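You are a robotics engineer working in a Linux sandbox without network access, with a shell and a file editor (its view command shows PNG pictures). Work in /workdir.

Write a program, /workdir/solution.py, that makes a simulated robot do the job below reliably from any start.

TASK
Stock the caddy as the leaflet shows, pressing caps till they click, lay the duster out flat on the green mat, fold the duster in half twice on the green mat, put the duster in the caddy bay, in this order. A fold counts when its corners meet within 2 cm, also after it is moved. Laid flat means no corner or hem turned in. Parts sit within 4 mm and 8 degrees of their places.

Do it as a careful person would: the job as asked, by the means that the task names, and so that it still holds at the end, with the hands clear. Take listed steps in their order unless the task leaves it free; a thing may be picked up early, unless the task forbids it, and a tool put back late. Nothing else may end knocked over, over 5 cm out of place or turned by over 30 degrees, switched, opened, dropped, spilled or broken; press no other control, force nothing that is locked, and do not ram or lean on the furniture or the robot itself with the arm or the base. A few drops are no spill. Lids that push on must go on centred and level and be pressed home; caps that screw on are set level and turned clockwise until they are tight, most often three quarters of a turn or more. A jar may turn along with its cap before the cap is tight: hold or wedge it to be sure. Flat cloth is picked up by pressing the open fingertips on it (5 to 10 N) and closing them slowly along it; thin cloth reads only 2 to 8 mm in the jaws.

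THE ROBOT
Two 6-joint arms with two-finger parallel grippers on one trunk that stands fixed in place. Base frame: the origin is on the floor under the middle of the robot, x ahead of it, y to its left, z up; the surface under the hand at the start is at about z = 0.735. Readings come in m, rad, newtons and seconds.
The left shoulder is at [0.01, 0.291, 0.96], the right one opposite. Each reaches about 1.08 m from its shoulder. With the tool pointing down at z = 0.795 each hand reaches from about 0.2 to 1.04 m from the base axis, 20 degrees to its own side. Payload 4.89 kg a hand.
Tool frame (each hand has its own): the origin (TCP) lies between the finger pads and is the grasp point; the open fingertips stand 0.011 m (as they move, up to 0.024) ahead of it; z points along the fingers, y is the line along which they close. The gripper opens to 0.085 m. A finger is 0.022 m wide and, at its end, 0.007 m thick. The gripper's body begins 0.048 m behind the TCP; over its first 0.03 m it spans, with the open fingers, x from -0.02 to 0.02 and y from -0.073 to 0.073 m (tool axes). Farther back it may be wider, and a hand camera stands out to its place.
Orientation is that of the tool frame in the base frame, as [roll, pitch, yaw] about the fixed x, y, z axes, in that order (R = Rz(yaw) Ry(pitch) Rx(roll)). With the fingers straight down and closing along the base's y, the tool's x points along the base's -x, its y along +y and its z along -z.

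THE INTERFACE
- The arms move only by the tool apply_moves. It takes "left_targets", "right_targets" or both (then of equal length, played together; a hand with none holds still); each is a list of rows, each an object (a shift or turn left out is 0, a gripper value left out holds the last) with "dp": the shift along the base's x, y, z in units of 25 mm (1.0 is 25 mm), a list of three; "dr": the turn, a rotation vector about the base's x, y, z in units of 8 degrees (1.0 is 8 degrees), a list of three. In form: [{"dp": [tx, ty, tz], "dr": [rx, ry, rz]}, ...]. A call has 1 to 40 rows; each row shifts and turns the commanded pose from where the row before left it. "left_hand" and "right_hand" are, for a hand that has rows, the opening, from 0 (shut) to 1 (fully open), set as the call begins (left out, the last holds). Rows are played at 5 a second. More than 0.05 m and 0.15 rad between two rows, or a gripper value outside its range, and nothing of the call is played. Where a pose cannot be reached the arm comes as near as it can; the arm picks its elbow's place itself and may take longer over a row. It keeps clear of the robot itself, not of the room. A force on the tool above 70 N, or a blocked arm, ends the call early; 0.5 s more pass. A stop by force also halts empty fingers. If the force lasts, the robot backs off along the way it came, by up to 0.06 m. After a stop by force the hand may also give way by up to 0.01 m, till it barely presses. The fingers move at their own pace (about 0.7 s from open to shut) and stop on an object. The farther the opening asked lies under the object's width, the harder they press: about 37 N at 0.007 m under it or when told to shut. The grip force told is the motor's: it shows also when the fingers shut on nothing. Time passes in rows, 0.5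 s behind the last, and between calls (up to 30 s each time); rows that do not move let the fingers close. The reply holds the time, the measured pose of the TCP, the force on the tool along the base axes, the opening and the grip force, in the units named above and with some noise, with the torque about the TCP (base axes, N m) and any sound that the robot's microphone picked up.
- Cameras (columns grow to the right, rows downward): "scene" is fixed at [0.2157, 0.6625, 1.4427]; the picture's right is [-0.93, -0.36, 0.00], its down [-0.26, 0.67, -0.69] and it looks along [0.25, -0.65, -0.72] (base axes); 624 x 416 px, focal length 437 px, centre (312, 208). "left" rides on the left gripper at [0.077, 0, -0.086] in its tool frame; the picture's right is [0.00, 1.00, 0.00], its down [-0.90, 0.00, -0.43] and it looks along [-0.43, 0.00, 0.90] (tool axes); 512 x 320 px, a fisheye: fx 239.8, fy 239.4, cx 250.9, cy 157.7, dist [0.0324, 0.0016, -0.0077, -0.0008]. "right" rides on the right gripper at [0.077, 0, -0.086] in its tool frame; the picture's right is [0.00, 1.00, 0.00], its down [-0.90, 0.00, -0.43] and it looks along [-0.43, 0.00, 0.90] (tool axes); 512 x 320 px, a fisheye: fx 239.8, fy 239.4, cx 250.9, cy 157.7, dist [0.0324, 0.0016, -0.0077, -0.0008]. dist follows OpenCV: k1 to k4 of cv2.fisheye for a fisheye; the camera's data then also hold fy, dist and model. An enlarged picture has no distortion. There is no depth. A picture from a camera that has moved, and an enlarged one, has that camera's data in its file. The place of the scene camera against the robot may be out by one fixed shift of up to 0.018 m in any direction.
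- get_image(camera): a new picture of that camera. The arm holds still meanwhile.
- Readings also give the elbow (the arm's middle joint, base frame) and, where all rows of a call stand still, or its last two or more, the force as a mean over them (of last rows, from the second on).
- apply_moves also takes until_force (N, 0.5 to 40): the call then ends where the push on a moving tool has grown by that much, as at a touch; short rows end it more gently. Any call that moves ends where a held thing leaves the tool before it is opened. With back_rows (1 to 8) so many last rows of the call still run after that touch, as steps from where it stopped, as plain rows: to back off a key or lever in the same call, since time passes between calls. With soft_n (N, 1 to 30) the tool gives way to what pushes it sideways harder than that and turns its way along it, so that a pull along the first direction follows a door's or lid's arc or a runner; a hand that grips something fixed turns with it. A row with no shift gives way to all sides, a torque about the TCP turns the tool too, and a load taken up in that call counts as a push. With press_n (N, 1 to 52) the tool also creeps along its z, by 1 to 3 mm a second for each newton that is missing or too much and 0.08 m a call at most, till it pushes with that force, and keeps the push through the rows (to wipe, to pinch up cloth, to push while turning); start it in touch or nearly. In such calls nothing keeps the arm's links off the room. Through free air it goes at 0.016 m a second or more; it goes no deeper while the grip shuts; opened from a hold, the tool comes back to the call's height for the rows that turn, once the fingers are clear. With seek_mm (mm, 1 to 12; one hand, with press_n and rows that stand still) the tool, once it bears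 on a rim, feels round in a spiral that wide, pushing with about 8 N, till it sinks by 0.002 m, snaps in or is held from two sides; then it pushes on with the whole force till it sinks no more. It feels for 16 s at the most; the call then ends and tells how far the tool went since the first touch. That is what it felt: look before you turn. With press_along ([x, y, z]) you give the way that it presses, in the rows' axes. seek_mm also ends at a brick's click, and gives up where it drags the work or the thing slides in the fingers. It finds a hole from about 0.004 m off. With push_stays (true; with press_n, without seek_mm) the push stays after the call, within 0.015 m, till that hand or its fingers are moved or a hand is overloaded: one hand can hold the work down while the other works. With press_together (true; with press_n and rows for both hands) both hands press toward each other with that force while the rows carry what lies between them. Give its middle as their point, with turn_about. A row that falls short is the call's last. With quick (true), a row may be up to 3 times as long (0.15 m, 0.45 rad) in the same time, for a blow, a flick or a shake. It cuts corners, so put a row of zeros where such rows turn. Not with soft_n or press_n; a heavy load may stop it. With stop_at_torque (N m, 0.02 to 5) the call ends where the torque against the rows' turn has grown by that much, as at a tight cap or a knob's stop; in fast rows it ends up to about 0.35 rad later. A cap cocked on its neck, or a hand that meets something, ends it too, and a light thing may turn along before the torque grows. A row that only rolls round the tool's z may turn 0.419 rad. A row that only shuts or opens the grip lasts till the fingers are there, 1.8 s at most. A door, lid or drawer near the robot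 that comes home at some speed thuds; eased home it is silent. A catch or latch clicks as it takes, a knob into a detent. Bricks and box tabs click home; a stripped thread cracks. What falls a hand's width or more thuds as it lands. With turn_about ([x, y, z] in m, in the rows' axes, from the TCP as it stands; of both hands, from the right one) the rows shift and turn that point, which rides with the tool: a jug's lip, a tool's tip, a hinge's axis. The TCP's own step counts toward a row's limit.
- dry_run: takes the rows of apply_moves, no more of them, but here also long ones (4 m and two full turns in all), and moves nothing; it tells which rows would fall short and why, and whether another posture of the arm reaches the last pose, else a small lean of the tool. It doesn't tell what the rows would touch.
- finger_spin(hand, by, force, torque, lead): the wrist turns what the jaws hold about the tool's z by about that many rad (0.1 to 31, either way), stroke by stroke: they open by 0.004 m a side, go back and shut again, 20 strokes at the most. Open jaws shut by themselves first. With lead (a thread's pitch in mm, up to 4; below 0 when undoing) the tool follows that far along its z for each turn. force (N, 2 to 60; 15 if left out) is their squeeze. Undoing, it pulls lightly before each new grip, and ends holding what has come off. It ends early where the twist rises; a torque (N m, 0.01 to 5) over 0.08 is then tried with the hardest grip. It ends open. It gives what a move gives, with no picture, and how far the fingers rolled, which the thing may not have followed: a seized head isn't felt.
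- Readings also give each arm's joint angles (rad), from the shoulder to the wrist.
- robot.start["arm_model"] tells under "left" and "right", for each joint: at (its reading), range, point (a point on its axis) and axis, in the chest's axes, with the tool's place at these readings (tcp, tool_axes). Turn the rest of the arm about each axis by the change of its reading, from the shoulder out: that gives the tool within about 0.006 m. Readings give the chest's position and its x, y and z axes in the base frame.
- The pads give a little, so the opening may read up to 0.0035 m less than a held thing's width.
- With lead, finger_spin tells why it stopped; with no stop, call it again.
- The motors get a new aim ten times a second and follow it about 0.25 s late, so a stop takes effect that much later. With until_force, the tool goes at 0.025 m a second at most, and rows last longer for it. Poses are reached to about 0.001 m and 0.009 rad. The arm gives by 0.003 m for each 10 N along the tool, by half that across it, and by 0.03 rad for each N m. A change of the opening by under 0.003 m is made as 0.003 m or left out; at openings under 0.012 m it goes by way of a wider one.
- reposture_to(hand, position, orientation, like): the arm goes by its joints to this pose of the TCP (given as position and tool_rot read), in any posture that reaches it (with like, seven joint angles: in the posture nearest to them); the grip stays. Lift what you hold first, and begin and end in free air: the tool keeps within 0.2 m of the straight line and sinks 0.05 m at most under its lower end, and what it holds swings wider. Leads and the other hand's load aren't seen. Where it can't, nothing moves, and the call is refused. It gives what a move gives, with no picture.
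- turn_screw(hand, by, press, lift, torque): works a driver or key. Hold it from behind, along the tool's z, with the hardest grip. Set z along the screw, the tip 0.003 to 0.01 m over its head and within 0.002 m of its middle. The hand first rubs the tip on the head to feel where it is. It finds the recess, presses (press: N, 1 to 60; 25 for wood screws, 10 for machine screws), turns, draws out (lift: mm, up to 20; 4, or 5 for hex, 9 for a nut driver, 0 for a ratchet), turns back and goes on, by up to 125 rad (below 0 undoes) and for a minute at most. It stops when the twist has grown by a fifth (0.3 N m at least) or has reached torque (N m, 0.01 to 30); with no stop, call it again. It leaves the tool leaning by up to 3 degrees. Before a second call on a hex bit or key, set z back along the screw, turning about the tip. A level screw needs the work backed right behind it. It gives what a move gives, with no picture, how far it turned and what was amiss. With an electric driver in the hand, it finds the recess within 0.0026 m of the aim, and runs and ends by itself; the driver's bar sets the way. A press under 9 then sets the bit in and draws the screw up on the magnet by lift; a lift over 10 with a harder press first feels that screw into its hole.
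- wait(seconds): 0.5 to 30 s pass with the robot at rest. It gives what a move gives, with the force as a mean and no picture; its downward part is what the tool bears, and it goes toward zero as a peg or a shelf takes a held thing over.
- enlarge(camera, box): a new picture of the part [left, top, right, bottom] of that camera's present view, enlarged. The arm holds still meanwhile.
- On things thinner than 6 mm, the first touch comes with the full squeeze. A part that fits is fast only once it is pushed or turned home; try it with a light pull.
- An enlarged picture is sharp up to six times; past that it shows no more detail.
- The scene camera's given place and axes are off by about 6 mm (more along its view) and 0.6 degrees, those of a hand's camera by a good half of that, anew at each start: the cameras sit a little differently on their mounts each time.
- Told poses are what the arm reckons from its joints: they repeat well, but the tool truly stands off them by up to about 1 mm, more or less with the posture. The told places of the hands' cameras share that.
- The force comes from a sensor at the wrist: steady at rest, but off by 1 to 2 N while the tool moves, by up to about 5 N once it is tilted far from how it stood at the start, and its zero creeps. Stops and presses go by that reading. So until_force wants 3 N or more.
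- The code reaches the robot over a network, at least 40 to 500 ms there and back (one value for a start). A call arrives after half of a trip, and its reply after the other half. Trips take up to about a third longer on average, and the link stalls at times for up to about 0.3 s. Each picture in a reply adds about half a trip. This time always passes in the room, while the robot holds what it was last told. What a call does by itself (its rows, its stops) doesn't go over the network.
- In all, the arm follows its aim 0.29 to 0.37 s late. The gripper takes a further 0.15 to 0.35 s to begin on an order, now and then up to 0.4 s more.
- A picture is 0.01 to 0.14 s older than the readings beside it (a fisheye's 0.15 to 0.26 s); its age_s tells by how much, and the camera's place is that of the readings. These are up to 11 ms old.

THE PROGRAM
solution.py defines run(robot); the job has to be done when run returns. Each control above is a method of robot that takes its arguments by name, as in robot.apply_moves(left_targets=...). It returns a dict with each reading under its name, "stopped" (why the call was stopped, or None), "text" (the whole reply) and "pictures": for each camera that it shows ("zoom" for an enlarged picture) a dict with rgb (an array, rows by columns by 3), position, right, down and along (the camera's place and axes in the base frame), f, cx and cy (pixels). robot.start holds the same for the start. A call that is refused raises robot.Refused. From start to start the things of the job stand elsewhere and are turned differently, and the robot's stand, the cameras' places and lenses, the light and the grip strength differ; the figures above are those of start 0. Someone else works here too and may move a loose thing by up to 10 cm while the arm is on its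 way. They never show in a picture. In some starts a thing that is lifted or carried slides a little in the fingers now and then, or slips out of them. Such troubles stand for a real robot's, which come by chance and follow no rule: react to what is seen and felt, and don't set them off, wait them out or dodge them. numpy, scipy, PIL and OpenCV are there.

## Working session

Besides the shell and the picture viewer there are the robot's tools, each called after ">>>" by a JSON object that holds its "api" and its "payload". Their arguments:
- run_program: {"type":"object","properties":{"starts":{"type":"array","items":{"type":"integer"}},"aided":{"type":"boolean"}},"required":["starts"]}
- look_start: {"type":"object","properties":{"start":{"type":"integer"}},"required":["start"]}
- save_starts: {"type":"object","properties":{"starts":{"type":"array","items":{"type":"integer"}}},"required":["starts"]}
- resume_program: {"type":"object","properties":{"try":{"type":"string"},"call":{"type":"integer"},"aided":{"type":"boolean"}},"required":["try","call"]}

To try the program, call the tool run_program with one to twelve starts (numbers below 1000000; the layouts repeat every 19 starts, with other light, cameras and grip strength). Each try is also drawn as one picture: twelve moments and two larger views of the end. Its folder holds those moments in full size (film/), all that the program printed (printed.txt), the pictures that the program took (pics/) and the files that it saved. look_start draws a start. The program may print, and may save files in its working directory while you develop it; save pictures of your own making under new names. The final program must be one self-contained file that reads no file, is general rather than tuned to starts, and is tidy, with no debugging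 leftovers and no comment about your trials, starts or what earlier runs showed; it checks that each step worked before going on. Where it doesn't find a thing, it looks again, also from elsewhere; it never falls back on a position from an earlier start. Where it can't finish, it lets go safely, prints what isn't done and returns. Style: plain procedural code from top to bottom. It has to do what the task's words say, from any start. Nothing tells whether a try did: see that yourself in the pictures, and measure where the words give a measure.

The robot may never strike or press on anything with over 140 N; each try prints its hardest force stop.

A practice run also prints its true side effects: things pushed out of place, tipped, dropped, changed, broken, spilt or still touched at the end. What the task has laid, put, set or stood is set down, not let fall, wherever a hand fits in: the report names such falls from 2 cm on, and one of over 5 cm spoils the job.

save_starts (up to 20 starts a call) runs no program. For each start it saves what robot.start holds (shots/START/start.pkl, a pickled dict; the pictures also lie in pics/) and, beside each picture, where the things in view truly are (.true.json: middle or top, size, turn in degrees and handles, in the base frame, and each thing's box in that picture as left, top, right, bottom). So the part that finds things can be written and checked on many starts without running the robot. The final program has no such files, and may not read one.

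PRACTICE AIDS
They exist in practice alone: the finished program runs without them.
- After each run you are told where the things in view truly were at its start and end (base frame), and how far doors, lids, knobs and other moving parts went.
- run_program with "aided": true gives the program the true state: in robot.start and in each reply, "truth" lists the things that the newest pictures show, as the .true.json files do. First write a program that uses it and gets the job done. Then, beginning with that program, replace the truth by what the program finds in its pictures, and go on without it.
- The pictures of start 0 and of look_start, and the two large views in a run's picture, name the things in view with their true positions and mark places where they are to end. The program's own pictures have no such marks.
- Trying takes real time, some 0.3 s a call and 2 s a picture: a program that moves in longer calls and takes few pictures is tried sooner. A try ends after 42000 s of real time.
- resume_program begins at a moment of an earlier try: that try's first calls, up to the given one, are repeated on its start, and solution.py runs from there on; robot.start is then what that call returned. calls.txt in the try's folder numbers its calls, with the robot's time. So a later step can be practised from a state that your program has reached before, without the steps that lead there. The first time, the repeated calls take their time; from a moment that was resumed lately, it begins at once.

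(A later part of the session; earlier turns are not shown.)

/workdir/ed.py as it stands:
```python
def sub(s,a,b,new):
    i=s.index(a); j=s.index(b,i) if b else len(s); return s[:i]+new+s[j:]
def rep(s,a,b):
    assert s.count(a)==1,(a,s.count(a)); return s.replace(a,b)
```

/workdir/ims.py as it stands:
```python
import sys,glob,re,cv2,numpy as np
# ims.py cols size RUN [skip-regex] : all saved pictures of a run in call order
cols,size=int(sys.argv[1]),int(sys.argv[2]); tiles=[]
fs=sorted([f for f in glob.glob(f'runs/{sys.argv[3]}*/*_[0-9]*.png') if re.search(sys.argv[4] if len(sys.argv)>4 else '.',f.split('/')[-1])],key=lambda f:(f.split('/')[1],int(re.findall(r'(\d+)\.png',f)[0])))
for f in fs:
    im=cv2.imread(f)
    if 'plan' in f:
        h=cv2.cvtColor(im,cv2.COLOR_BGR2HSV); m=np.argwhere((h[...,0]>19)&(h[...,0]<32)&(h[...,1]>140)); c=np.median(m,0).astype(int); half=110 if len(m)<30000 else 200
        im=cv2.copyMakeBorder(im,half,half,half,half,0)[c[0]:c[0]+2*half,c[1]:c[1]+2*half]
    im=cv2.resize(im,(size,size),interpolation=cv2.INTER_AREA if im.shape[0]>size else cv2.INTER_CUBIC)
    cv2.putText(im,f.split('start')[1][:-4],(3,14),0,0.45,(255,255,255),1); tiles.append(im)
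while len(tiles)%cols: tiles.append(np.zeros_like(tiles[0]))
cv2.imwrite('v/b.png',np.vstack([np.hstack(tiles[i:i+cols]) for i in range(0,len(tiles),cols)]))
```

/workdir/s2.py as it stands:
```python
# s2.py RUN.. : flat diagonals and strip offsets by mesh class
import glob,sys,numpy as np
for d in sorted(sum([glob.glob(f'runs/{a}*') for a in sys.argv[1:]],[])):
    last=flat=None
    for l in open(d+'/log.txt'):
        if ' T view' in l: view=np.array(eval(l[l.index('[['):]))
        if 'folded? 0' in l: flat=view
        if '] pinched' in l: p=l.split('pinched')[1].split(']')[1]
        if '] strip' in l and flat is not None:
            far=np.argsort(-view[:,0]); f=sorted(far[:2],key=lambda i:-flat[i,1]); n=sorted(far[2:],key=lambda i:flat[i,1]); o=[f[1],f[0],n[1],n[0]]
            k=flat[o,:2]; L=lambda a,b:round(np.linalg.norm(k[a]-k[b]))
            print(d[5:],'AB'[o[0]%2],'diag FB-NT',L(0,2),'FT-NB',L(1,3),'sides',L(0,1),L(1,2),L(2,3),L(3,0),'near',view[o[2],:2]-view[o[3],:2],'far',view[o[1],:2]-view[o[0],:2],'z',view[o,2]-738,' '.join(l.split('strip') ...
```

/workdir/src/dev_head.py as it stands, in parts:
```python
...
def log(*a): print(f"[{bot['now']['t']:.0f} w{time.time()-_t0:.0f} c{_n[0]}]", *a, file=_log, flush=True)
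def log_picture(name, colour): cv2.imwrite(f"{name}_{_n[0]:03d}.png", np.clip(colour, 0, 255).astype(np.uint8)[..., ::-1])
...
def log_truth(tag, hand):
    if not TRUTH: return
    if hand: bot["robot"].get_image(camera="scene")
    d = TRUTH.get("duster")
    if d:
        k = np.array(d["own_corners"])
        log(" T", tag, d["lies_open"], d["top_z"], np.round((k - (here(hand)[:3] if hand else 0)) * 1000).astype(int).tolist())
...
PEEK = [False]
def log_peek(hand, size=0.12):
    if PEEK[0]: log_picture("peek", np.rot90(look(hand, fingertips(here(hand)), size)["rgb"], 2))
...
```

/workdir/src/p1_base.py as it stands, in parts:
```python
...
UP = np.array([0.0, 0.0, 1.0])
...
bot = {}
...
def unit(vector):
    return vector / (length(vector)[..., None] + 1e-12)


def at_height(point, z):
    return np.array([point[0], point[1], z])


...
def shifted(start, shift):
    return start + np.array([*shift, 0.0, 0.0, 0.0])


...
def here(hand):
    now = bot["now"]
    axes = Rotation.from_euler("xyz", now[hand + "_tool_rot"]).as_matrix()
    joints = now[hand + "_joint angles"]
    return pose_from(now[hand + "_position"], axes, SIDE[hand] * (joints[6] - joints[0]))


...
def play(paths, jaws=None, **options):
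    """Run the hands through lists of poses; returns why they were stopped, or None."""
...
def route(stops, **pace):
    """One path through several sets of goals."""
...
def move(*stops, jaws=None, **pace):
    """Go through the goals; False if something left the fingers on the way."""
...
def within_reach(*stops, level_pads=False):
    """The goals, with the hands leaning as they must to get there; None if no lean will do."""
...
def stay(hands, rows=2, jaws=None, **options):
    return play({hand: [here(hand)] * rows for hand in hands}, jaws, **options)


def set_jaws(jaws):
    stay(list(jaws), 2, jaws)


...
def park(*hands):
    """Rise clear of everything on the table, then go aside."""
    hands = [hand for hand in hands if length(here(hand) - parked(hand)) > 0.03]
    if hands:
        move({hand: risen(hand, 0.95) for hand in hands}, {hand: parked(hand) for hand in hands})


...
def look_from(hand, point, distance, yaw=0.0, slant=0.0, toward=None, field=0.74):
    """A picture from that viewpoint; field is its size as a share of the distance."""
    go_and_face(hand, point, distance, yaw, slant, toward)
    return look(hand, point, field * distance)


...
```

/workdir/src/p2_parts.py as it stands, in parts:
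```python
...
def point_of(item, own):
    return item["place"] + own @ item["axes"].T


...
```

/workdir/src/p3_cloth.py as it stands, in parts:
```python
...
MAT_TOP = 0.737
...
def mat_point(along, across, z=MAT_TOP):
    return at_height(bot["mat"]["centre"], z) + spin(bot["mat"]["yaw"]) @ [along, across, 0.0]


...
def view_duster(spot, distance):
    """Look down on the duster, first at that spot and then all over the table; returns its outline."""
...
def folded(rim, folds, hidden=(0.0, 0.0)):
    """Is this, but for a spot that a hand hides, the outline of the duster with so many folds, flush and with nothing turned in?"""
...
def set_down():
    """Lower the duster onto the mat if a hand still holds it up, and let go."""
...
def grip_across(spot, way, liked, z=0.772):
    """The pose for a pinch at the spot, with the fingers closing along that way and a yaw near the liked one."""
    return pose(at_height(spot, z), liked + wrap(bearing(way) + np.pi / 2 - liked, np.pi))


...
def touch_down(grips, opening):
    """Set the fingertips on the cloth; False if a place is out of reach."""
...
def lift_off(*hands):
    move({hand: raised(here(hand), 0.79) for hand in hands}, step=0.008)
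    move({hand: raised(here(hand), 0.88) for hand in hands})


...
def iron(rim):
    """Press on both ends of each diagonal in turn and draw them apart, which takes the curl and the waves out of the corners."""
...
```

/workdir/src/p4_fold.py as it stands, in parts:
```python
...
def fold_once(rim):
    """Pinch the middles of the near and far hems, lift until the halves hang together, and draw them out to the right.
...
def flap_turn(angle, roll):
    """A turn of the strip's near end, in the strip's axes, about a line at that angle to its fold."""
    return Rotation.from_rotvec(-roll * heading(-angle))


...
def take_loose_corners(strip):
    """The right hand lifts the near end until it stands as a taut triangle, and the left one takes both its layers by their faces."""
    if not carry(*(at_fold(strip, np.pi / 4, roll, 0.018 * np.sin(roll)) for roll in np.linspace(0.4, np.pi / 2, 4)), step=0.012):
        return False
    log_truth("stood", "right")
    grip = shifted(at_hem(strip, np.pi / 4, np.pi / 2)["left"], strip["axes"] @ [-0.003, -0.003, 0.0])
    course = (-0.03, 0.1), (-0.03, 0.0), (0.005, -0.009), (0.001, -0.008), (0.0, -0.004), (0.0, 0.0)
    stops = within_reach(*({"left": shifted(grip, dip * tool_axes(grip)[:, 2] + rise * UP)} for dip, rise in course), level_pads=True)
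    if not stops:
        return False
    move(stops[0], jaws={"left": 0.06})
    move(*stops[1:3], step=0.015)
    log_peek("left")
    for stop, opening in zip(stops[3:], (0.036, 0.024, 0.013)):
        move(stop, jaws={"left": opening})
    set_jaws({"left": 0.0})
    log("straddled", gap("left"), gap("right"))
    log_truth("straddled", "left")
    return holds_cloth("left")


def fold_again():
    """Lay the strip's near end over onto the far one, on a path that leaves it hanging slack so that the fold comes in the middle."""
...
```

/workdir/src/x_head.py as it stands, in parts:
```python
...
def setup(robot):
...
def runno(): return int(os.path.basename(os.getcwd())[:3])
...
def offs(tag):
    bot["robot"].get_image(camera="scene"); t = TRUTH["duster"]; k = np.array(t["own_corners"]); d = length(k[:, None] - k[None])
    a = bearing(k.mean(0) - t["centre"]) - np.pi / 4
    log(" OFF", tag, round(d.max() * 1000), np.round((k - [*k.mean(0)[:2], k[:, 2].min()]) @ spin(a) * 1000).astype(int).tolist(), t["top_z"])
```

```bash
cd /workdir && cat src/dev_head.py src/x_head.py c6.py build.py src/m_fold.py
```

```text
import os, time, pickle, traceback
_log = open("log.txt", "a"); _t0 = time.time(); _n = [0]
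def log(*a): print(f"[{bot['now']['t']:.0f} w{time.time()-_t0:.0f} c{_n[0]}]", *a, file=_log, flush=True)
def log_picture(name, colour): cv2.imwrite(f"{name}_{_n[0]:03d}.png", np.clip(colour, 0, 255).astype(np.uint8)[..., ::-1])
TAG = [""]
def log_view(view):
    d = {k: v for k, v in view.items() if k not in ("rgb", "colour")}
    d["png"] = cv2.imencode(".png", view["rgb"])[1]; d["tag"] = TAG[0]; d["truth"] = dict(TRUTH); d["now"] = {k: v for k, v in bot["now"].items() if k.startswith(("left_", "right_"))}
    d["mount"] = dict(bot["mount"]); d["balance"] = dict(bot["balance"])
    os.makedirs("views", exist_ok=True); pickle.dump(d, open(f"views/{_n[0]:03d}.pkl", "wb"))
TRUTH = {}
def log_truth(tag, hand):
    if not TRUTH: return
    if hand: bot["robot"].get_image(camera="scene")
    d = TRUTH.get("duster")
    if d:
        k = np.array(d["own_corners"])
        log(" T", tag, d["lies_open"], d["top_z"], np.round((k - (here(hand)[:3] if hand else 0)) * 1000).astype(int).tolist())
TN = {'bottle':'cleaner bottle','tube':'swab tube','brush':'dusting brush','blower':'air blower'}
def log_error(name, item):
    t = TRUTH.get(TN.get(name, name))
    if t: log(" T err", ((middle_of(item) - t["centre"]) * 1000).round(1), t["tilt"])
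def log_caddy(name):
    t = TRUTH.get("caddy bay")
    if t: log(" T caddy", ((bot["caddy"]["place"] - t["top"]) * 1000).round(1)[:2], np.degrees(wrap(bearing(bot["caddy"]["axes"][:, 0]) - np.radians(t["yaw"] + 90))).round(1))
def log_held(name, held):
    t = TRUTH.get(TN.get(name, name))
    if t: log(" T held", ((np.array(t["centre"]) - middle_of(held)) @ tool_axes(here("right")) * 1000).round(1), t["tilt"])
def log_placed(name):
    if not TRUTH: return
    bot["robot"].get_image(camera="right"); t = TRUTH.get(TN.get(name, name))
    log(" T placed", name, ((np.array(t["centre"]) - socket_point(name)) @ bot["caddy"]["axes"] * 1000).round(1), t["tilt"])
def startno(): return int(os.getcwd().split("start")[-1].split("_")[0])
class Spy:
    def __init__(s, r):
        s.r = r; s.start = r.start; s.Refused = r.Refused; s.seen(r.start)
    def seen(s, got):
        for t in got.get("truth") or []: TRUTH[t["name"]] = t
    def __getattr__(s, name):
        def call(**k):
            got = getattr(s.r, name)(**k); _n[0] += 1; s.seen(got)
            if got.get("stopped") and "as was asked" not in got["stopped"]: log("STOP", got["stopped"][:260])
            if name == "dry_run":
                if "every row" not in got["text"]: log("DRY", got["text"][:140])
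            elif name not in ("enlarge", "get_image"):
                for l in got["text"].split("\n"):
                    if not l.startswith(("t:", "left_", "right_", "chest", "stopped", "left joints allow", "right joints allow", "stops so far")): log("TXT", l[:220])
            return got
        return call
def dev_begin(robot):
    robot = Spy(robot)
    lens = {h: robot.start["pictures"].get(h) or robot.get_image(camera=h)["pictures"][h] for h in SIDE}
    bot.update(robot=robot, now=robot.start if "left_position" in robot.start else robot.r.wait(seconds=0.5), lens=lens,
               survey=[], lays=[], clicks=0, stocked=[], mount={h: np.zeros(6) for h in SIDE}, balance={h: np.ones(3, np.float32) for h in SIDE})
    return robot
def log_stop(attempt):
    if attempt >= bot.get("most", 99): raise RuntimeError("enough")
PEEK = [False]
def log_peek(hand, size=0.12):
    if PEEK[0]: log_picture("peek", np.rot90(look(hand, fingertips(here(hand)), size)["rgb"], 2))
def log_caddy_state():
    if not TRUTH: return
    bot["robot"].get_image(camera="right"); t = TRUTH["cleaning caddy"]
    log(" T caddy", t["centre"], t["yaw"], t.get("tilt"), gap("right"), force("right"), bot["now"]["right_wrist_torque"])
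STEPS = [0]
def log_stage(stage, tries):
    STEPS[0] += 1; log("STAGE", stage, tries)
    if STEPS[0] > bot.get("most", 99) or stage == 0 and time.time() - _t0 > 60 * bot.get("minutes", 999): raise KeyError("enough")
LEV = {}
def log_lever(hands, zero):
    out = []
    for h in hands:
        w = np.array([*bot["now"][h + "_force"], *bot["now"][h + "_wrist_torque"]])
        if zero: LEV[h] = w
        else:
            w = w - LEV[h]; ax = tool_axes(here(h)); out.append((h[0], round(w[2], 1), round(1000 * (w[3:] @ ax[:, 0]) / max(w[2], 1)), round(1000 * (here(h)[2] - 0.7594), 1), round(length(here(h)[4:]), 1)))
    if out: log("lever", out)
def log_sides(rim, packet):
    if not packet: return
    log_offs("packet"); park("right"); mid = rim.mean(0)
    log_picture("diag", np.rot90(look_from("left", at_height(mid, 0.745), 0.33, -2.2, 0.62, field=0.7)["rgb"], 2))
def log_offs(tag):
    if TRUTH: offs(tag)
def log_side():
    if not PEEK[0]: return
    p = bot.setdefault("scene", None) or bot["robot"].get_image(camera="scene")["pictures"]["scene"]; bot["scene"] = p
    u, v = project(dict(p, origin=p["position"], axes=np.array([p["right"], p["down"], p["along"]]).T), mat_point(0.03, -0.03, 0.79))
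    log_picture("scene", bot["robot"].enlarge(camera="scene", box=[float(u - 65), float(v - 65), float(u + 65), float(v + 65)])["pictures"]["zoom"]["rgb"])
CAL = {18: ([0.00311, 0.00152, -0.00999, 0.00363, 0.00712, -0.0039], [0.968, 1, 1.053], [0.653, 0.187], 87.2),
       0: ([-0.00022, 0.00058, -0.00804, -2e-05, -0.00046, 0.00359], [0.983, 1, 1.019], [0.457, 0.171], 3.8),
       6: ([-0.0035, -0.00146, 0.00242, 0.00205, -0.00036, 0.00177], [0.957, 1, 1.013], [0.49, 0.339], 6.3)}
def setup(robot):
    robot = dev_begin(robot); robot.get_image(camera="scene")
    mount, balance, spot, angle = CAL2.get(startno()) or CAL[startno()]
    if isinstance(mount, list): mount, balance = {"left": mount}, {"left": balance}
    for h in mount: bot["mount"][h] = np.array(mount[h]); bot["balance"][h] = np.array(balance[h], np.float32)
    spot = at_height(spot, MAT_TOP)
    bot["mat"] = {"middle": spot, "centre": np.clip([0.52, 0.15, MAT_TOP], spot - [0.035, 0.03, 0.0], spot + [0.03, 0.0, 0.0]), "yaw": wrap(np.radians(angle), np.pi / 2)}
    t = TRUTH.get("cleaning caddy") or {"centre": spot + [-0.04, -0.44, 0], "yaw": 115}; a = np.radians(t["yaw"] + 90)
    bot["caddy"] = thing(CADDY, at_height(t["centre"], TABLE) - 0.0245 * heading(a), spin(a))
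    return robot
def side_shot(name):
    c = np.array(TRUTH["duster"]["centre"]); p = bot["robot"].get_image(camera="scene")["pictures"]["scene"]
    u, v = project(dict(p, origin=p["position"], axes=np.array([p["right"], p["down"], p["along"]]).T), c)
    u, v = np.clip(u, 110, 514), np.clip(v, 90, 326)
    log_picture(name, bot["robot"].enlarge(camera="scene", box=[float(u - 110), float(v - 90), float(u + 110), float(v + 90)])["pictures"]["zoom"]["rgb"])
def peek(spot, toward, name="peek"):
    v = look_from("left", at_height(spot, 0.75), 0.26, toward, 0.9, field=0.8); log_picture(name, v["rgb"])
def runno(): return int(os.path.basename(os.getcwd())[:3])
def spread_log(tag=""):
    k = np.array(TRUTH["duster"]["own_corners"]); d = length(k[:, None] - k[None])
    log(" SPREAD", tag, round(d.max() * 1000), [round(d[i, (i + 1) % 4] * 1000) for i in range(4)], np.round((k - k.mean(0)) * 1000).astype(int).tolist())
def offs(tag):
    bot["robot"].get_image(camera="scene"); t = TRUTH["duster"]; k = np.array(t["own_corners"]); d = length(k[:, None] - k[None])
    a = bearing(k.mean(0) - t["centre"]) - np.pi / 4
    log(" OFF", tag, round(d.max() * 1000), np.round((k - [*k.mean(0)[:2], k[:, 2].min()]) @ spin(a) * 1000).astype(int).tolist(), t["top_z"])
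# dark lines on packets
exec(open('/workdir/mock.py').read())
import glob,re
T=[]
for d in sorted(sum([glob.glob('/workdir/runs/'+a+'*') for a in sys.argv[2:]],[])):
    ns=[int(re.findall(r'(\d+)\.png',f)[0]) for f in sorted(glob.glob(d+'/diag_*.png'))][:1] if sys.argv[1]=='d' else [int(re.search(r' c(\d+)\]',l)[1]) for l in open(d+'/log.txt') if 'folded? 2' in l][:1]
    for n in ns:
        while not os.path.exists(f'{d}/views/{n:03d}.pkl'): n-=1
        v=stored(os.path.basename(d),n); t=v['truth']['duster']; k=np.array(t['own_corners']); c=np.array(t['centre'])
        col,pl=plan_view(v,c,0.11,0.745,0.0008); mask=ndimage.binary_fill_holes(largest(paint(col,'yellow')))
        g=cv2.GaussianBlur(col[...,1],(0,0),1.0); bh=cv2.morphologyEx(g,cv2.MORPH_BLACKHAT,cv2.getStructuringElement(cv2.MORPH_ELLIPSE,(11,11)))/np.median(g[mask])
        im=cv2.cvtColor(np.clip(bh*1200*mask+40*mask,0,255).astype(np.uint8),cv2.COLOR_GRAY2BGR)[:275,:275].copy()
        for p in k:
            p=on_level(v,project(v,p),0.745); cv2.circle(im,(int((c[1]+.11-p[1])/.0008),int((c[0]+.11-p[0])/.0008)),2,(0,0,255),-1)
        cv2.putText(im,'%s %d/%d'%(d[14:].replace('start',''),1000*length(k[:,None,:2]-k[:,:2]).max(),1000*length(k[:,None]-k).max()),(3,270),0,0.45,(255,255,255),1); T.append(im)
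while len(T)%6: T.append(T[0]*0)
cv2.imwrite('/workdir/v/b.png',np.vstack([np.hstack(T[i:i+6]) for i in range(0,len(T),6)]))
import sys,os,re
parts=[f for f in ('p1_base','p2_parts','p3_cloth','p4_fold','p5_run') if os.path.exists(f'src/{f}.py')]
s='\n\n'.join(open(f'src/{f}.py').read() for f in parts)
if sys.argv[1]=='final':
    s=''.join(l for l in s.splitlines(True) if not re.match(r'\s*log(_\w+)?\(',l))
else:
    s+='\n\n'+open('src/dev_head.py').read()+'CAL2 = '+open('src/cal.txt').read()+'\n'+open('src/x_head.py').read()+'\n'+open(sys.argv[2]).read()
compile(s,'solution.py','exec'); open('solution.py','w').write(s)
def side(rim):
    park("right"); mid = rim.mean(0)
    log_picture("diag", np.rot90(look_from("left", at_height(mid, 0.745), 0.33, -2.2, 0.62, field=0.7)["rgb"], 2))
def pat(rim):
    frame = frame_of(rim); corner = frame[np.argmax(frame @ heading(bot["mat"]["yaw"] + 0.8)[:2])]; out = unit(corner - frame.mean(0))
    for inset in (0.032, 0.015):
        if touch_down({"left": grip_across(corner - inset * out, out, -0.6, 0.80)}, 0.0035):
            stay(["left"], 1, press_n=4); offs("pressed"); lift_off("left"); offs("patted")
def run(robot):
    try:
        robot = setup(robot); PEEK[0] = True
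        rim = view_duster(mat_point(0.0, 0.0), 0.55); folded(rim, 0); iron(rim)
        rim = view_duster(mat_point(0.0, 0.0), 0.55); folded(rim, 0)
        if fold_once(rim):
            log("READY"); fold_again()
        set_down()
        rim = view_duster(mat_point(0.04, -0.03, MAT_TOP + 0.008), 0.55); offs("packet"); folded(rim, 2); side(rim); log("READY")
        pat(rim); side(rim)
    except Exception:
        log("FAILED", traceback.format_exc()[-600:])
```

```bash
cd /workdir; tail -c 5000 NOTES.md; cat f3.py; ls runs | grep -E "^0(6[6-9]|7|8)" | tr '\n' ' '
```

```text
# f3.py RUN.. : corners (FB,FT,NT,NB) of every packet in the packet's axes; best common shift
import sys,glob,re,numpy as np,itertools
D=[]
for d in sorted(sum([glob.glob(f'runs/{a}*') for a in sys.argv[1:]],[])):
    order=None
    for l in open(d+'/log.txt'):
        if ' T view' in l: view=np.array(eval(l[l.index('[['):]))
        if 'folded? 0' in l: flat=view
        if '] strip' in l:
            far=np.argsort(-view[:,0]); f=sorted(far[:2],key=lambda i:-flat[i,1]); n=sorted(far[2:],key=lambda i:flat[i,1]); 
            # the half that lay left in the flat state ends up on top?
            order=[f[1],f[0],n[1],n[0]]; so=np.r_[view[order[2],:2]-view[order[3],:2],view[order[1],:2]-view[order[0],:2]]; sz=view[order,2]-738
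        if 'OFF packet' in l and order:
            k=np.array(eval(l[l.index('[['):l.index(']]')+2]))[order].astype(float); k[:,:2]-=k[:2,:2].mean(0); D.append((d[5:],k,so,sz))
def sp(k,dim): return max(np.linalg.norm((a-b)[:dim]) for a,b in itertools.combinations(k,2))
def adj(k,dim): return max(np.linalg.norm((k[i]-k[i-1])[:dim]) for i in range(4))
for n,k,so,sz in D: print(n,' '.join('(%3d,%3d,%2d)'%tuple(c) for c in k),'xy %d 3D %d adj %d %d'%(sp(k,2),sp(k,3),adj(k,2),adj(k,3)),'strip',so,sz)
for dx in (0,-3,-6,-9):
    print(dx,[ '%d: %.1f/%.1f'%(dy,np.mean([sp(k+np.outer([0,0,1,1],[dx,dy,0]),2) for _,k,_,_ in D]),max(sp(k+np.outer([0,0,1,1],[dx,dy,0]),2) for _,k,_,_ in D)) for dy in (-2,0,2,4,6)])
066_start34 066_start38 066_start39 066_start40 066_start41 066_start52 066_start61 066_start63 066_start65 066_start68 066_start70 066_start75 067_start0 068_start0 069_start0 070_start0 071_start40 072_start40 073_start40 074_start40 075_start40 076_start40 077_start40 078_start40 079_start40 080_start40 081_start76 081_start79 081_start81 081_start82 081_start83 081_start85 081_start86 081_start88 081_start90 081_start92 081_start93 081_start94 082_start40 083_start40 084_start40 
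```

```bash
cd /workdir && python3 f3.py 078 079 080 081 084; python3 s2.py 081 084 2>&1 | head -30; python3 f4.py 080 081 084 | head -40
```

```text
081_start79 (  2,  2, 0) ( -2, -2,14) (  8, -3, 7) ( -2, -2,25) xy 11 3D 25 adj 11 25 strip [12  0 -6 -9] [ 0 19 20  3]
081_start79 (  0,  1, 0) (  0, -1,12) (  7, -6, 7) ( -3, -6,22) xy 10 3D 23 adj 10 23 strip [12  0 -6 -9] [ 0 19 20  3]
081_start81 (  3,  3, 0) ( -3, -3,10) ( 17, -6, 7) (  1,  2,18) xy 21 3D 21 adj 21 21 strip [ -2   1 -12  -8] [ 0 11  6  0]
081_start81 (  3,  2, 0) ( -3, -2,10) ( 14, -4, 2) ( -1,  0,17) xy 17 3D 21 adj 17 21 strip [ -2   1 -12  -8] [ 0 11  6  0]
081_start82 (  5,  4, 0) ( -5, -4, 1) ( 18, -3,17) ( -2,  1,27) xy 23 3D 28 adj 23 28 strip [ -6  -1 -12 -13] [ 5 13 10  0]
081_start82 (  4,  3, 1) ( -4, -3, 0) ( 18, -8, 6) (  2, -5,19) xy 23 3D 24 adj 23 24 strip [ -6  -1 -12 -13] [ 5 13 10  0]
081_start85 (  2,  1, 0) ( -2, -1, 2) ( 13, -6, 3) (  3,  0, 6) xy 16 3D 16 adj 16 16 strip [  1   1 -10  -4] [ 0  4 13 11]
081_start85 (  2,  1, 0) ( -2, -1, 2) ( 13,-11, 6) (  4, -6,10) xy 18 3D 19 adj 18 19 strip [  1   1 -10  -4] [ 0  4 13 11]
081_start86 (  2,  4, 0) ( -2, -4, 9) (  3,  2,12) ( -9, 10,13) xy 15 3D 18 adj 15 18 strip [-8 -2 -9 -6] [ 0 10  0  0]
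081_start86 (  7,  3, 0) ( -7, -3, 9) (  0, -7,15) ( -9,  2,12) xy 17 3D 20 adj 17 20 strip [-8 -2 -9 -6] [ 0 10  0  0]
081_start92 ( -3, -6, 0) (  3,  6, 3) ( -8,-14, 8) (  4,  0, 5) xy 23 3D 24 adj 23 24 strip [14 -1  8 12] [1 6 7 0]
081_start92 ( -2,  0, 0) (  2,  0, 1) (-12,-17, 0) (  0,-11, 1) xy 22 3D 22 adj 22 22 strip [14 -1  8 12] [1 6 7 0]
081_start93 (  0,  1, 0) (  0, -1, 7) ( 18,-10, 4) (  6, -3,15) xy 21 3D 21 adj 20 20 strip [-2  1 -2 -3] [ 0  9 10  8]
081_start93 (  0,  0, 0) (  0,  0, 6) ( 15,-11, 7) (  1, -6,16) xy 19 3D 20 adj 19 19 strip [-2  1 -2 -3] [ 0  9 10  8]
081_start94 (  0, -1, 0) (  0,  1, 1) ( 13, -9, 3) (  0,  2,10) xy 17 3D 18 adj 17 18 strip [ 0  0 -1  0] [ 0 14  2  0]
081_start94 (  0,  0, 0) (  0,  0, 2) ( 10, -8, 4) ( -3,  1,10) xy 17 3D 18 adj 17 18 strip [ 0  0 -1  0] [ 0 14  2  0]
084_start40 (  1,  0, 0) ( -1,  0, 2) (  7, -1, 6) ( -9,  7,10) xy 19 3D 19 adj 19 19 strip [-4 -2 -6 -3] [ 3 11  2  0]
0 ['-2: 19.2/25.5', '0: 18.5/23.7', '2: 18.2/23.2', '4: 18.0/23.5', '6: 18.0/24.0']
-3 ['-2: 18.3/26.9', '0: 17.8/25.2', '2: 17.5/23.6', '4: 17.2/22.0', '6: 17.2/22.4']
-6 ['-2: 18.4/28.6', '0: 17.8/27.0', '2: 17.4/25.6', '4: 17.3/24.4', '6: 17.3/23.9']
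-9 ['-2: 18.9/30.5', '0: 18.5/29.2', '2: 18.2/28.0', '4: 18.2/26.9', '6: 18.2/26.5']
081_start79 A diag FB-NT 396 FT-NB 402 sides 286 269 282 291 near [12  0] far [-6 -9] z [ 0 19 20  3] [-150 146 0] [149 149 0] [-127 2 24]
081_start81 A diag FB-NT 418 FT-NB 393 sides 280 287 288 293 near [-2  1] far [-12  -8] z [ 0 11  6  0] [-149 146 0] [148 147 0] [-127 3 22]
081_start82 A diag FB-NT 415 FT-NB 400 sides 285 288 292 288 near [-6 -1] far [-12 -13] z [ 5 13 10  0] [-148 145 0] [151 149 0] [-125 0 23]
081_start83 B diag FB-NT 415 FT-NB 408 sides 295 294 281 296 near [0 8] far [-2  1] z [ 0  1 15  0] [-146 146 0] [150 148 0] [-127 3 23]
081_start85 A diag FB-NT 416 FT-NB 408 sides 291 286 291 297 near [1 1] far [-10  -4] z [ 0  4 13 11] [-149 146 0] [148 149 0] [-126 1 22]
081_start86 A diag FB-NT 417 FT-NB 408 sides 287 292 291 296 near [-8 -2] far [-9 -6] z [ 0 10  0  0] [-153 146 0] [149 148 0] [-128 2 23]
081_start92 B diag FB-NT 399 FT-NB 417 sides 291 286 288 290 near [14 -1] far [ 8 12] z [1 6 7 0] [-148 146 0] [155 151 0] [-126 6 23]
081_start93 A diag FB-NT 406 FT-NB 402 sides 290 289 284 279 near [-2  1] far [-2 -3] z [ 0  9 10  8] [-147 147 0] [152 149 0] [-126 1 22]
081_start94 A diag FB-NT 411 FT-NB 415 sides 292 294 290 292 near [0 0] far [-1  0] z [ 0 14  2  0] [-145 146 0] [153 149 0] [-127 2 22]
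084_start40 A diag FB-NT 419 FT-NB 408 sides 287 293 294 296 near [-4 -2] far [-6 -3] z [ 3 11  2  0] [-153 145 0] [146 148 0] [-128 2 23]
081_start79 A strip [-12  -1  17] stood [ -2 -11  25] z [10  4] strad [ 6 -6  1] placed [ 15 -14  -4] end [ 11  -1 -18] NT-FB [ 6 -6] NB-FB [-5 -5 25]
081_start81 A strip [2 1 6] stood [11 -5 10] z [14  3] strad [10 -4  2] placed [11 -5 -1] end [ 16  -8 -11] NT-FB [14 -9] NB-FB [-2 -1 18]
081_start82 A strip [ 6  0 10] stood [10 -3  3] z [15  6] strad [17 -5  6] placed [18 -2  6] end [ 20  -5 -10] NT-FB [12 -7] NB-FB [-7 -2 27]
081_start85 A strip [-1  1  2] stood [2 3 2] z [18 19] strad [ 6 -4  0] placed [ 3 -5  4] end [10 -7 -3] NT-FB [10 -8] NB-FB [ 1 -1  6]
081_start86 A strip [ 8 -2  0] stood [ 5 -4 -9] z [12  6] strad [10 -5 -2] placed [ 5 -9  8] end [13 -9 -1] NT-FB [ 1 -2] NB-FB [-12   7  13]
081_start92 B strip [-14   0   7] stood [ -4 -20  13] z [23 12] strad [-13 -21   1] placed [ -9 -23 -11] end [-12 -15   3] NT-FB [-5 -8] NB-FB [6 8 5]
081_start93 A strip [2 1 2] stood [10 -6  7] z [19  8] strad [ 5 -3 -1] placed [ 9 -6  1] end [ 12  -8 -11] NT-FB [ 18 -12] NB-FB [ 6 -4 15]
081_start94 A strip [0 0 2] stood [10 -7 10] z [15  3] strad [ 6 -5  2] placed [ 6 -9  2] end [ 13 -11  -7] NT-FB [12 -8] NB-FB [ 0  3 10]
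084_start40 A strip [ 4 -2  2] stood [13 -6 15] z [14  1] strad [12 -5 -1] placed [ 9 -5  7] end [17 -8 -4] NT-FB [ 6 -1] NB-FB [-11   7  10]
```

```bash
cd /workdir; cat > src/m_fold.py <<'EOF'
def side(rim):
    park("right"); mid = rim.mean(0)
    log_picture("diag", np.rot90(look_from("left", at_height(mid, 0.745), 0.33, -2.2, 0.62, field=0.7)["rgb"], 2))
def ease_top(strip, run):
    spot, way = point_of(strip, np.array([0.075, 0.12, 0.0])), strip["axes"] @ unit(np.array([0.12, -0.075, 0.0]))
    if touch_down({"left": grip_across(spot, way, -0.6, 0.79)}, 0.0035):
        stay(["left"], 1, press_n=3)
        bot["robot"].get_image(camera="scene"); log_truth("pressed", None)
        play(route([{"left": shifted(here("left"), run * way)}], step=0.003), press_n=3)
        bot["robot"].get_image(camera="scene"); log_truth("drawn", None)
        lift_off("left")
        bot["robot"].get_image(camera="scene"); log_truth("eased", None)
_take = take_loose_corners
def take_loose_corners(strip):
    ease_top(strip, 0.007)
    return _take(strip)
def run(robot):
    try:
        robot = setup(robot); PEEK[0] = True
        rim = view_duster(mat_point(0.0, 0.0), 0.55); folded(rim, 0); iron(rim)
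        rim = view_duster(mat_point(0.0, 0.0), 0.55); folded(rim, 0)
        if fold_once(rim):
            log("READY"); fold_again()
        set_down()
        rim = view_duster(mat_point(0.04, -0.03, MAT_TOP + 0.008), 0.42); offs("packet"); folded(rim, 2); side(rim); log("READY")
    except Exception:
        log("FAILED", traceback.format_exc()[-600:])
EOF
python3 build.py dev src/m_fold.py
```

```text
(no output)
```

>>> {"api": "resume_program", "payload": {"try": "066_start40", "call": 555, "aided": true}}

```text
start 40: the program ran to its end; ended at 1016 s after 100 calls; force stops 0; side effects: none; picture: runs/085_start40/film.png
truly, at the start (base frame, m): cleaning caddy middle [0.475, -0.072, 0.749], turned 140.0 degrees; cleaner bottle middle [0.577, -0.262, 0.779], turned 0.0 degrees; swab tube middle [0.833, -0.131, 0.77], turned 77.0 degrees; dusting brush middle [0.528, -0.29, 0.775], turned 178.0 degrees; air blower middle [0.412, -0.404, 0.787], turned 27.0 degrees; bottle cap middle [0.669, -0.326, 0.747], turned -144.0 degrees; tube cap middle [0.627, -0.388, 0.745], turned 21.0 degrees; brush cap middle [0.844, -0.256, 0.749], turned -104.0 degrees; duster middle [0.736, -0.087, 0.755], its own corners [[0.677, -0.132, 0.736], [0.651, -0.062, 0.756], [0.822, -0.056, 0.736], [0.803, -0.14, 0.743]], 23% lying open; green mat top [0.515, 0.222, 0.737], turned -85.0 degrees; caddy bay top [0.49, -0.053, 0.742], turned 140.0 degrees; short antenna middle [0.704, -0.443, 0.784], turned 95.0 degrees; radio housing middle [0.641, -0.519, 0.795], turned -85.0 degrees; leaflet middle [0.847, 0.241, 0.868], turned -86.0 degrees; antenna holder middle [0.704, -0.443, 0.747], turned -85.0 degrees; channel knob middle [0.537, -0.479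, 0.745], turned 95.0 degrees
truly, at the end (base frame, m): cleaning caddy middle [0.48, -0.225, 0.748], turned 116.0 degrees; cleaner bottle middle [0.421, -0.334, 0.785], turned 58.0 degrees; swab tube middle [0.401, -0.291, 0.776], turned -124.0 degrees; dusting brush middle [0.381, -0.252, 0.781], turned 113.0 degrees; air blower middle [0.359, -0.207, 0.793], turned -19.0 degrees; bottle cap middle [0.421, -0.334, 0.826], turned -125.0 degrees; tube cap middle [0.401, -0.291, 0.807], turned -64.0 degrees; brush cap middle [0.381, -0.252, 0.807], turned 130.0 degrees; duster middle [0.598, 0.173, 0.741], its own corners [[0.666, 0.246, 0.746], [0.65, 0.254, 0.748], [0.664, 0.247, 0.739], [0.663, 0.243, 0.74]], 27% lying open; green mat top [0.515, 0.222, 0.737], turned -85.0 degrees; caddy bay top [0.502, -0.214, 0.741], turned 116.0 degrees; leaflet middle [0.847, 0.241, 0.868], turned -86.0 degrees; radio housing middle [0.641, -0.519, 0.795], turned -85.0 degrees; channel knob middle [0.537, -0.479, 0.745], turned 95.0 degrees; volume knob middle [0.515, -0.561, 0.743], turned 95.0 degrees; short antenna middle [0.704, -0.443, 0.784], turned 95.0 degrees
truly, parts that move: spares carton right bottom flap turns from 90 (shut) to 0 (open) degrees: -0 at the start, -0 to -0 on the way, -0 at the end; spares carton right wall turns from 90 (shut) to 0 (open) degrees: 2 at the start, 2 to 2 on the way, 2 at the end; spares carton back bottom flap turns from 90 (shut) to 0 (open) degrees: 0 at the start, 0 to 0 on the way, 0 at the end; spares carton right top flap turns from 90 (shut) to 0 (open) degrees: -0 at the start, -0 to -0 on the way, -0 at the end
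```

```bash
cd /workdir; grep -E " T (view|pressed|drawn|eased|stood|stradd|placed)|OFF|strip" runs/085_start40/log.txt | cut -c1-200; grep -E " T (view|pressed|drawn|eased|stood|stradd|placed)|OFF packet|strip" runs/084_start40/log.txt | cut -c1-200 | tail -7
```

```text
[850 w8 c7]  T view 0.99 0.75 [[359, 332, 744], [387, 47, 738], [678, 75, 738], [646, 354, 750]]
[891 w115 c33]  T view 1.0 0.746 [[355, 334, 739], [386, 42, 740], [681, 71, 738], [646, 357, 746]]
[939 w337 c55]  T view 0.5 0.757 [[366, 217, 740], [369, 218, 738], [664, 247, 741], [659, 244, 749]]
[939 w337 c55] strip [-153.  145.    0.] [147. 148.   0.] [-128.    0.   23.]
[947 w380 c60]  T pressed 0.5 0.757 [[366, 217, 740], [369, 218, 738], [664, 247, 741], [658, 244, 749]]
[949 w391 c62]  T drawn 0.5 0.757 [[370, 219, 740], [369, 218, 738], [664, 246, 741], [661, 241, 749]]
[952 w411 c65]  T eased 0.5 0.757 [[369, 218, 741], [369, 218, 738], [664, 246, 741], [661, 241, 749]]
[956 w434 c68]  T stood 0.41 0.852 [[-76, 88, -96], [-83, 75, -108], [211, 106, -108], [209, 101, -100]]
[970 w544 c77]  T straddled 0.4 0.852 [[-16, 16, -32], [-15, 14, -40], [277, 43, -43], [274, 38, -36]]
[979 w611 c80]  T placed 0.27 0.769 [[-6, 37, -7], [-14, 42, -9], [5, 37, -32], [4, 33, -31]]
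[1008 w660 c95]  T view 0.27 0.756 [[666, 246, 746], [650, 254, 748], [664, 247, 739], [663, 243, 740]]
[1008 w660 c96]  OFF packet 19 [[5, -2, 7], [-10, 7, 9], [3, -1, 0], [2, -5, 1]] 0.756
[937 w366 c55]  T view 0.51 0.757 [[365, 216, 740], [369, 218, 738], [664, 246, 741], [658, 243, 749]]
[937 w366 c55] strip [-153.  145.    0.] [146. 148.   0.] [-128.    2.   23.]
[941 w391 c58]  T stood 0.41 0.853 [[-75, 91, -95], [-82, 77, -108], [212, 108, -109], [206, 105, -101]]
[954 w476 c67]  T straddled 0.41 0.853 [[-19, 17, -27], [-15, 14, -39], [277, 44, -43], [270, 41, -34]]
[963 w541 c70]  T placed 0.26 0.773 [[-6, 36, -1], [-15, 41, -8], [5, 38, -34], [1, 36, -27]]
[992 w588 c85]  T view 0.26 0.765 [[670, 245, 744], [653, 253, 748], [664, 246, 738], [661, 246, 740]]
[992 w589 c86]  OFF packet 19 [[8, -3, 6], [-9, 6, 10], [2, -2, 0], [-1, -1, 2]] 0.765
```

```bash
cd /workdir && python3 ims.py 3 520 085 'diag|peek' && ls runs/085_start40 | head -30
```

```text
calls.txt
diag_100.png
film
film.png
log.txt
peek_072.png
peek_081.png
pics
plan_007.png
plan_033.png
plan_055.png
plan_095.png
printed.txt
solution.py
views
```

View /workdir/v/b.png

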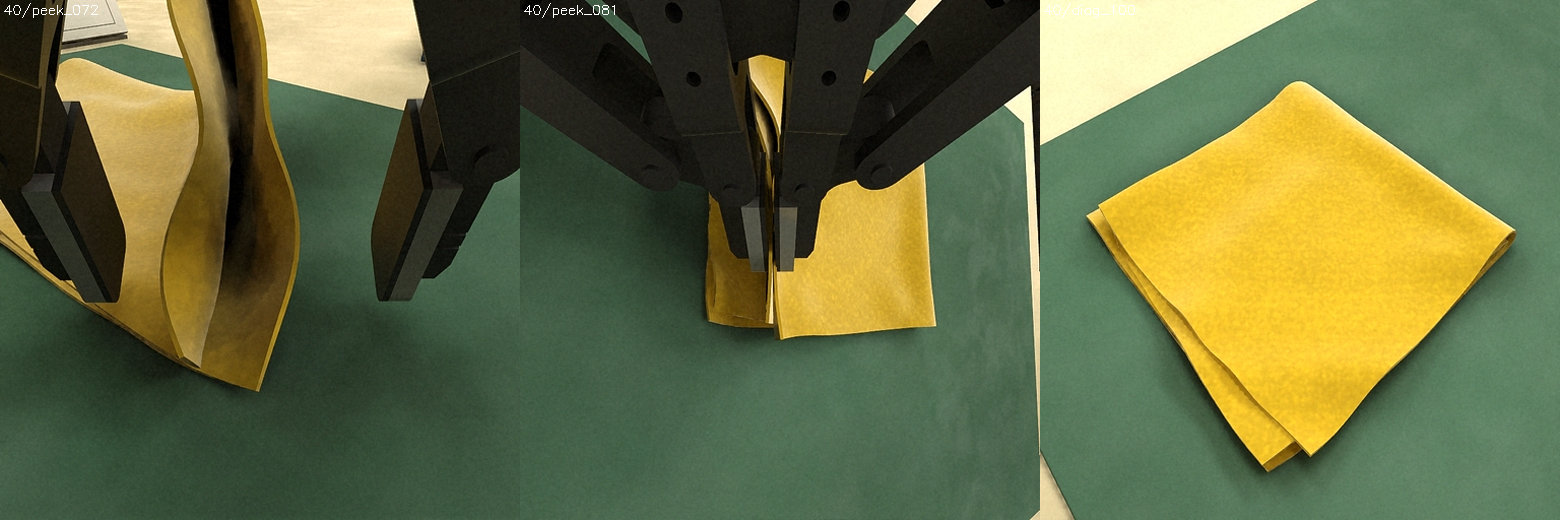

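```bash
cd /workdir && cp src/p4_fold.py old/p4_085.py && python3 - <<'EOF'
from ed import *
s=open('src/p4_fold.py').read()
a=s.index("    course = (-0.03, 0.1)"); b=s.index('    set_jaws({"left": 0.0})\n    log("straddled"')
s=s[:a]+'''    inward, hemward, _ = flap_turn(np.pi / 4, np.pi / 2).apply(np.eye(3)) @ strip["axes"].T
    course = ((-0.028, -0.026, 0.1), (-0.028, -0.026, 0.0), (0.011, -0.01, 0.0),
              (0.007, -0.014, 0.0), (0.004, -0.016, 0.0), (0.001, -0.016, 0.0), (0.0, 0.0, 0.0))
    stops = within_reach(*({"left": shifted(grip, deep * inward + along * hemward + rise * UP)} for deep, along, rise in course),
                         level_pads=True)
    if not stops:
        return False
    move(stops[0], jaws={"left": 0.06})
    move(*stops[1:3], step=0.015)
    log_peek("left")
    for stop, opening in zip(stops[3:], (0.036, 0.022, 0.006, 0.006)):
        log_truth("combing", "left")
        move(stop, jaws={"left": opening}, step=0.005)
'''+s[b:]
open('src/p4_fold.py','w').write(s)
s=open('src/m_fold.py').read()
s=s.replace("    ease_top(strip, 0.007)\n","    if runno() % 2: ease_top(strip, 0.014)\n")
open('src/m_fold.py','w').write(s)
EOF
python3 build.py dev src/m_fold.py
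```

```text
(no output)
```

>>> {"api": "resume_program", "payload": {"try": "066_start40", "call": 555, "aided": true}}

```text
start 40: the program ran to its end; ended at 1004 s after 95 calls; force stops 0; side effects: none; picture: runs/086_start40/film.png
truly, at the start (base frame, m): cleaning caddy middle [0.475, -0.072, 0.749], turned 140.0 degrees; cleaner bottle middle [0.577, -0.262, 0.779], turned 0.0 degrees; swab tube middle [0.833, -0.131, 0.77], turned 77.0 degrees; dusting brush middle [0.528, -0.29, 0.775], turned 178.0 degrees; air blower middle [0.412, -0.404, 0.787], turned 27.0 degrees; bottle cap middle [0.669, -0.326, 0.747], turned -144.0 degrees; tube cap middle [0.627, -0.388, 0.745], turned 21.0 degrees; brush cap middle [0.844, -0.256, 0.749], turned -104.0 degrees; duster middle [0.736, -0.087, 0.755], its own corners [[0.677, -0.132, 0.736], [0.651, -0.062, 0.756], [0.822, -0.056, 0.736], [0.803, -0.14, 0.743]], 23% lying open; green mat top [0.515, 0.222, 0.737], turned -85.0 degrees; caddy bay top [0.49, -0.053, 0.742], turned 140.0 degrees; short antenna middle [0.704, -0.443, 0.784], turned 95.0 degrees; radio housing middle [0.641, -0.519, 0.795], turned -85.0 degrees; leaflet middle [0.847, 0.241, 0.868], turned -86.0 degrees; antenna holder middle [0.704, -0.443, 0.747], turned -85.0 degrees; channel knob middle [0.537, -0.479, 0.745], turned 95.0 degrees
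truly, at the end (base frame, m): cleaning caddy middle [0.48, -0.225, 0.748], turned 116.0 degrees; cleaner bottle middle [0.421, -0.334, 0.785], turned 58.0 degrees; swab tube middle [0.401, -0.291, 0.776], turned -124.0 degrees; dusting brush middle [0.381, -0.252, 0.781], turned 113.0 degrees; air blower middle [0.359, -0.207, 0.793], turned -19.0 degrees; bottle cap middle [0.421, -0.334, 0.826], turned -125.0 degrees; tube cap middle [0.401, -0.291, 0.807], turned -64.0 degrees; brush cap middle [0.381, -0.252, 0.807], turned 130.0 degrees; duster middle [0.598, 0.174, 0.743], its own corners [[0.666, 0.246, 0.746], [0.648, 0.256, 0.748], [0.665, 0.247, 0.74], [0.66, 0.246, 0.741]], 26% lying open; green mat top [0.515, 0.222, 0.737], turned -85.0 degrees; caddy bay top [0.502, -0.214, 0.741], turned 116.0 degrees; leaflet middle [0.847, 0.241, 0.868], turned -86.0 degrees; radio housing middle [0.641, -0.519, 0.795], turned -85.0 degrees; channel knob middle [0.537, -0.479, 0.745], turned 95.0 degrees; volume knob middle [0.515, -0.561, 0.743], turned 95.0 degrees; short antenna middle [0.704, -0.443, 0.784], turned 95.0 degrees
truly, parts that move: spares carton right bottom flap turns from 90 (shut) to 0 (open) degrees: -0 at the start, -0 to -0 on the way, -0 at the end; spares carton right wall turns from 90 (shut) to 0 (open) degrees: 2 at the start, 2 to 2 on the way, 2 at the end; spares carton back bottom flap turns from 90 (shut) to 0 (open) degrees: 0 at the start, 0 to 0 on the way, 0 at the end; spares carton right top flap turns from 90 (shut) to 0 (open) degrees: -0 at the start, -0 to -0 on the way, -0 at the end
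```

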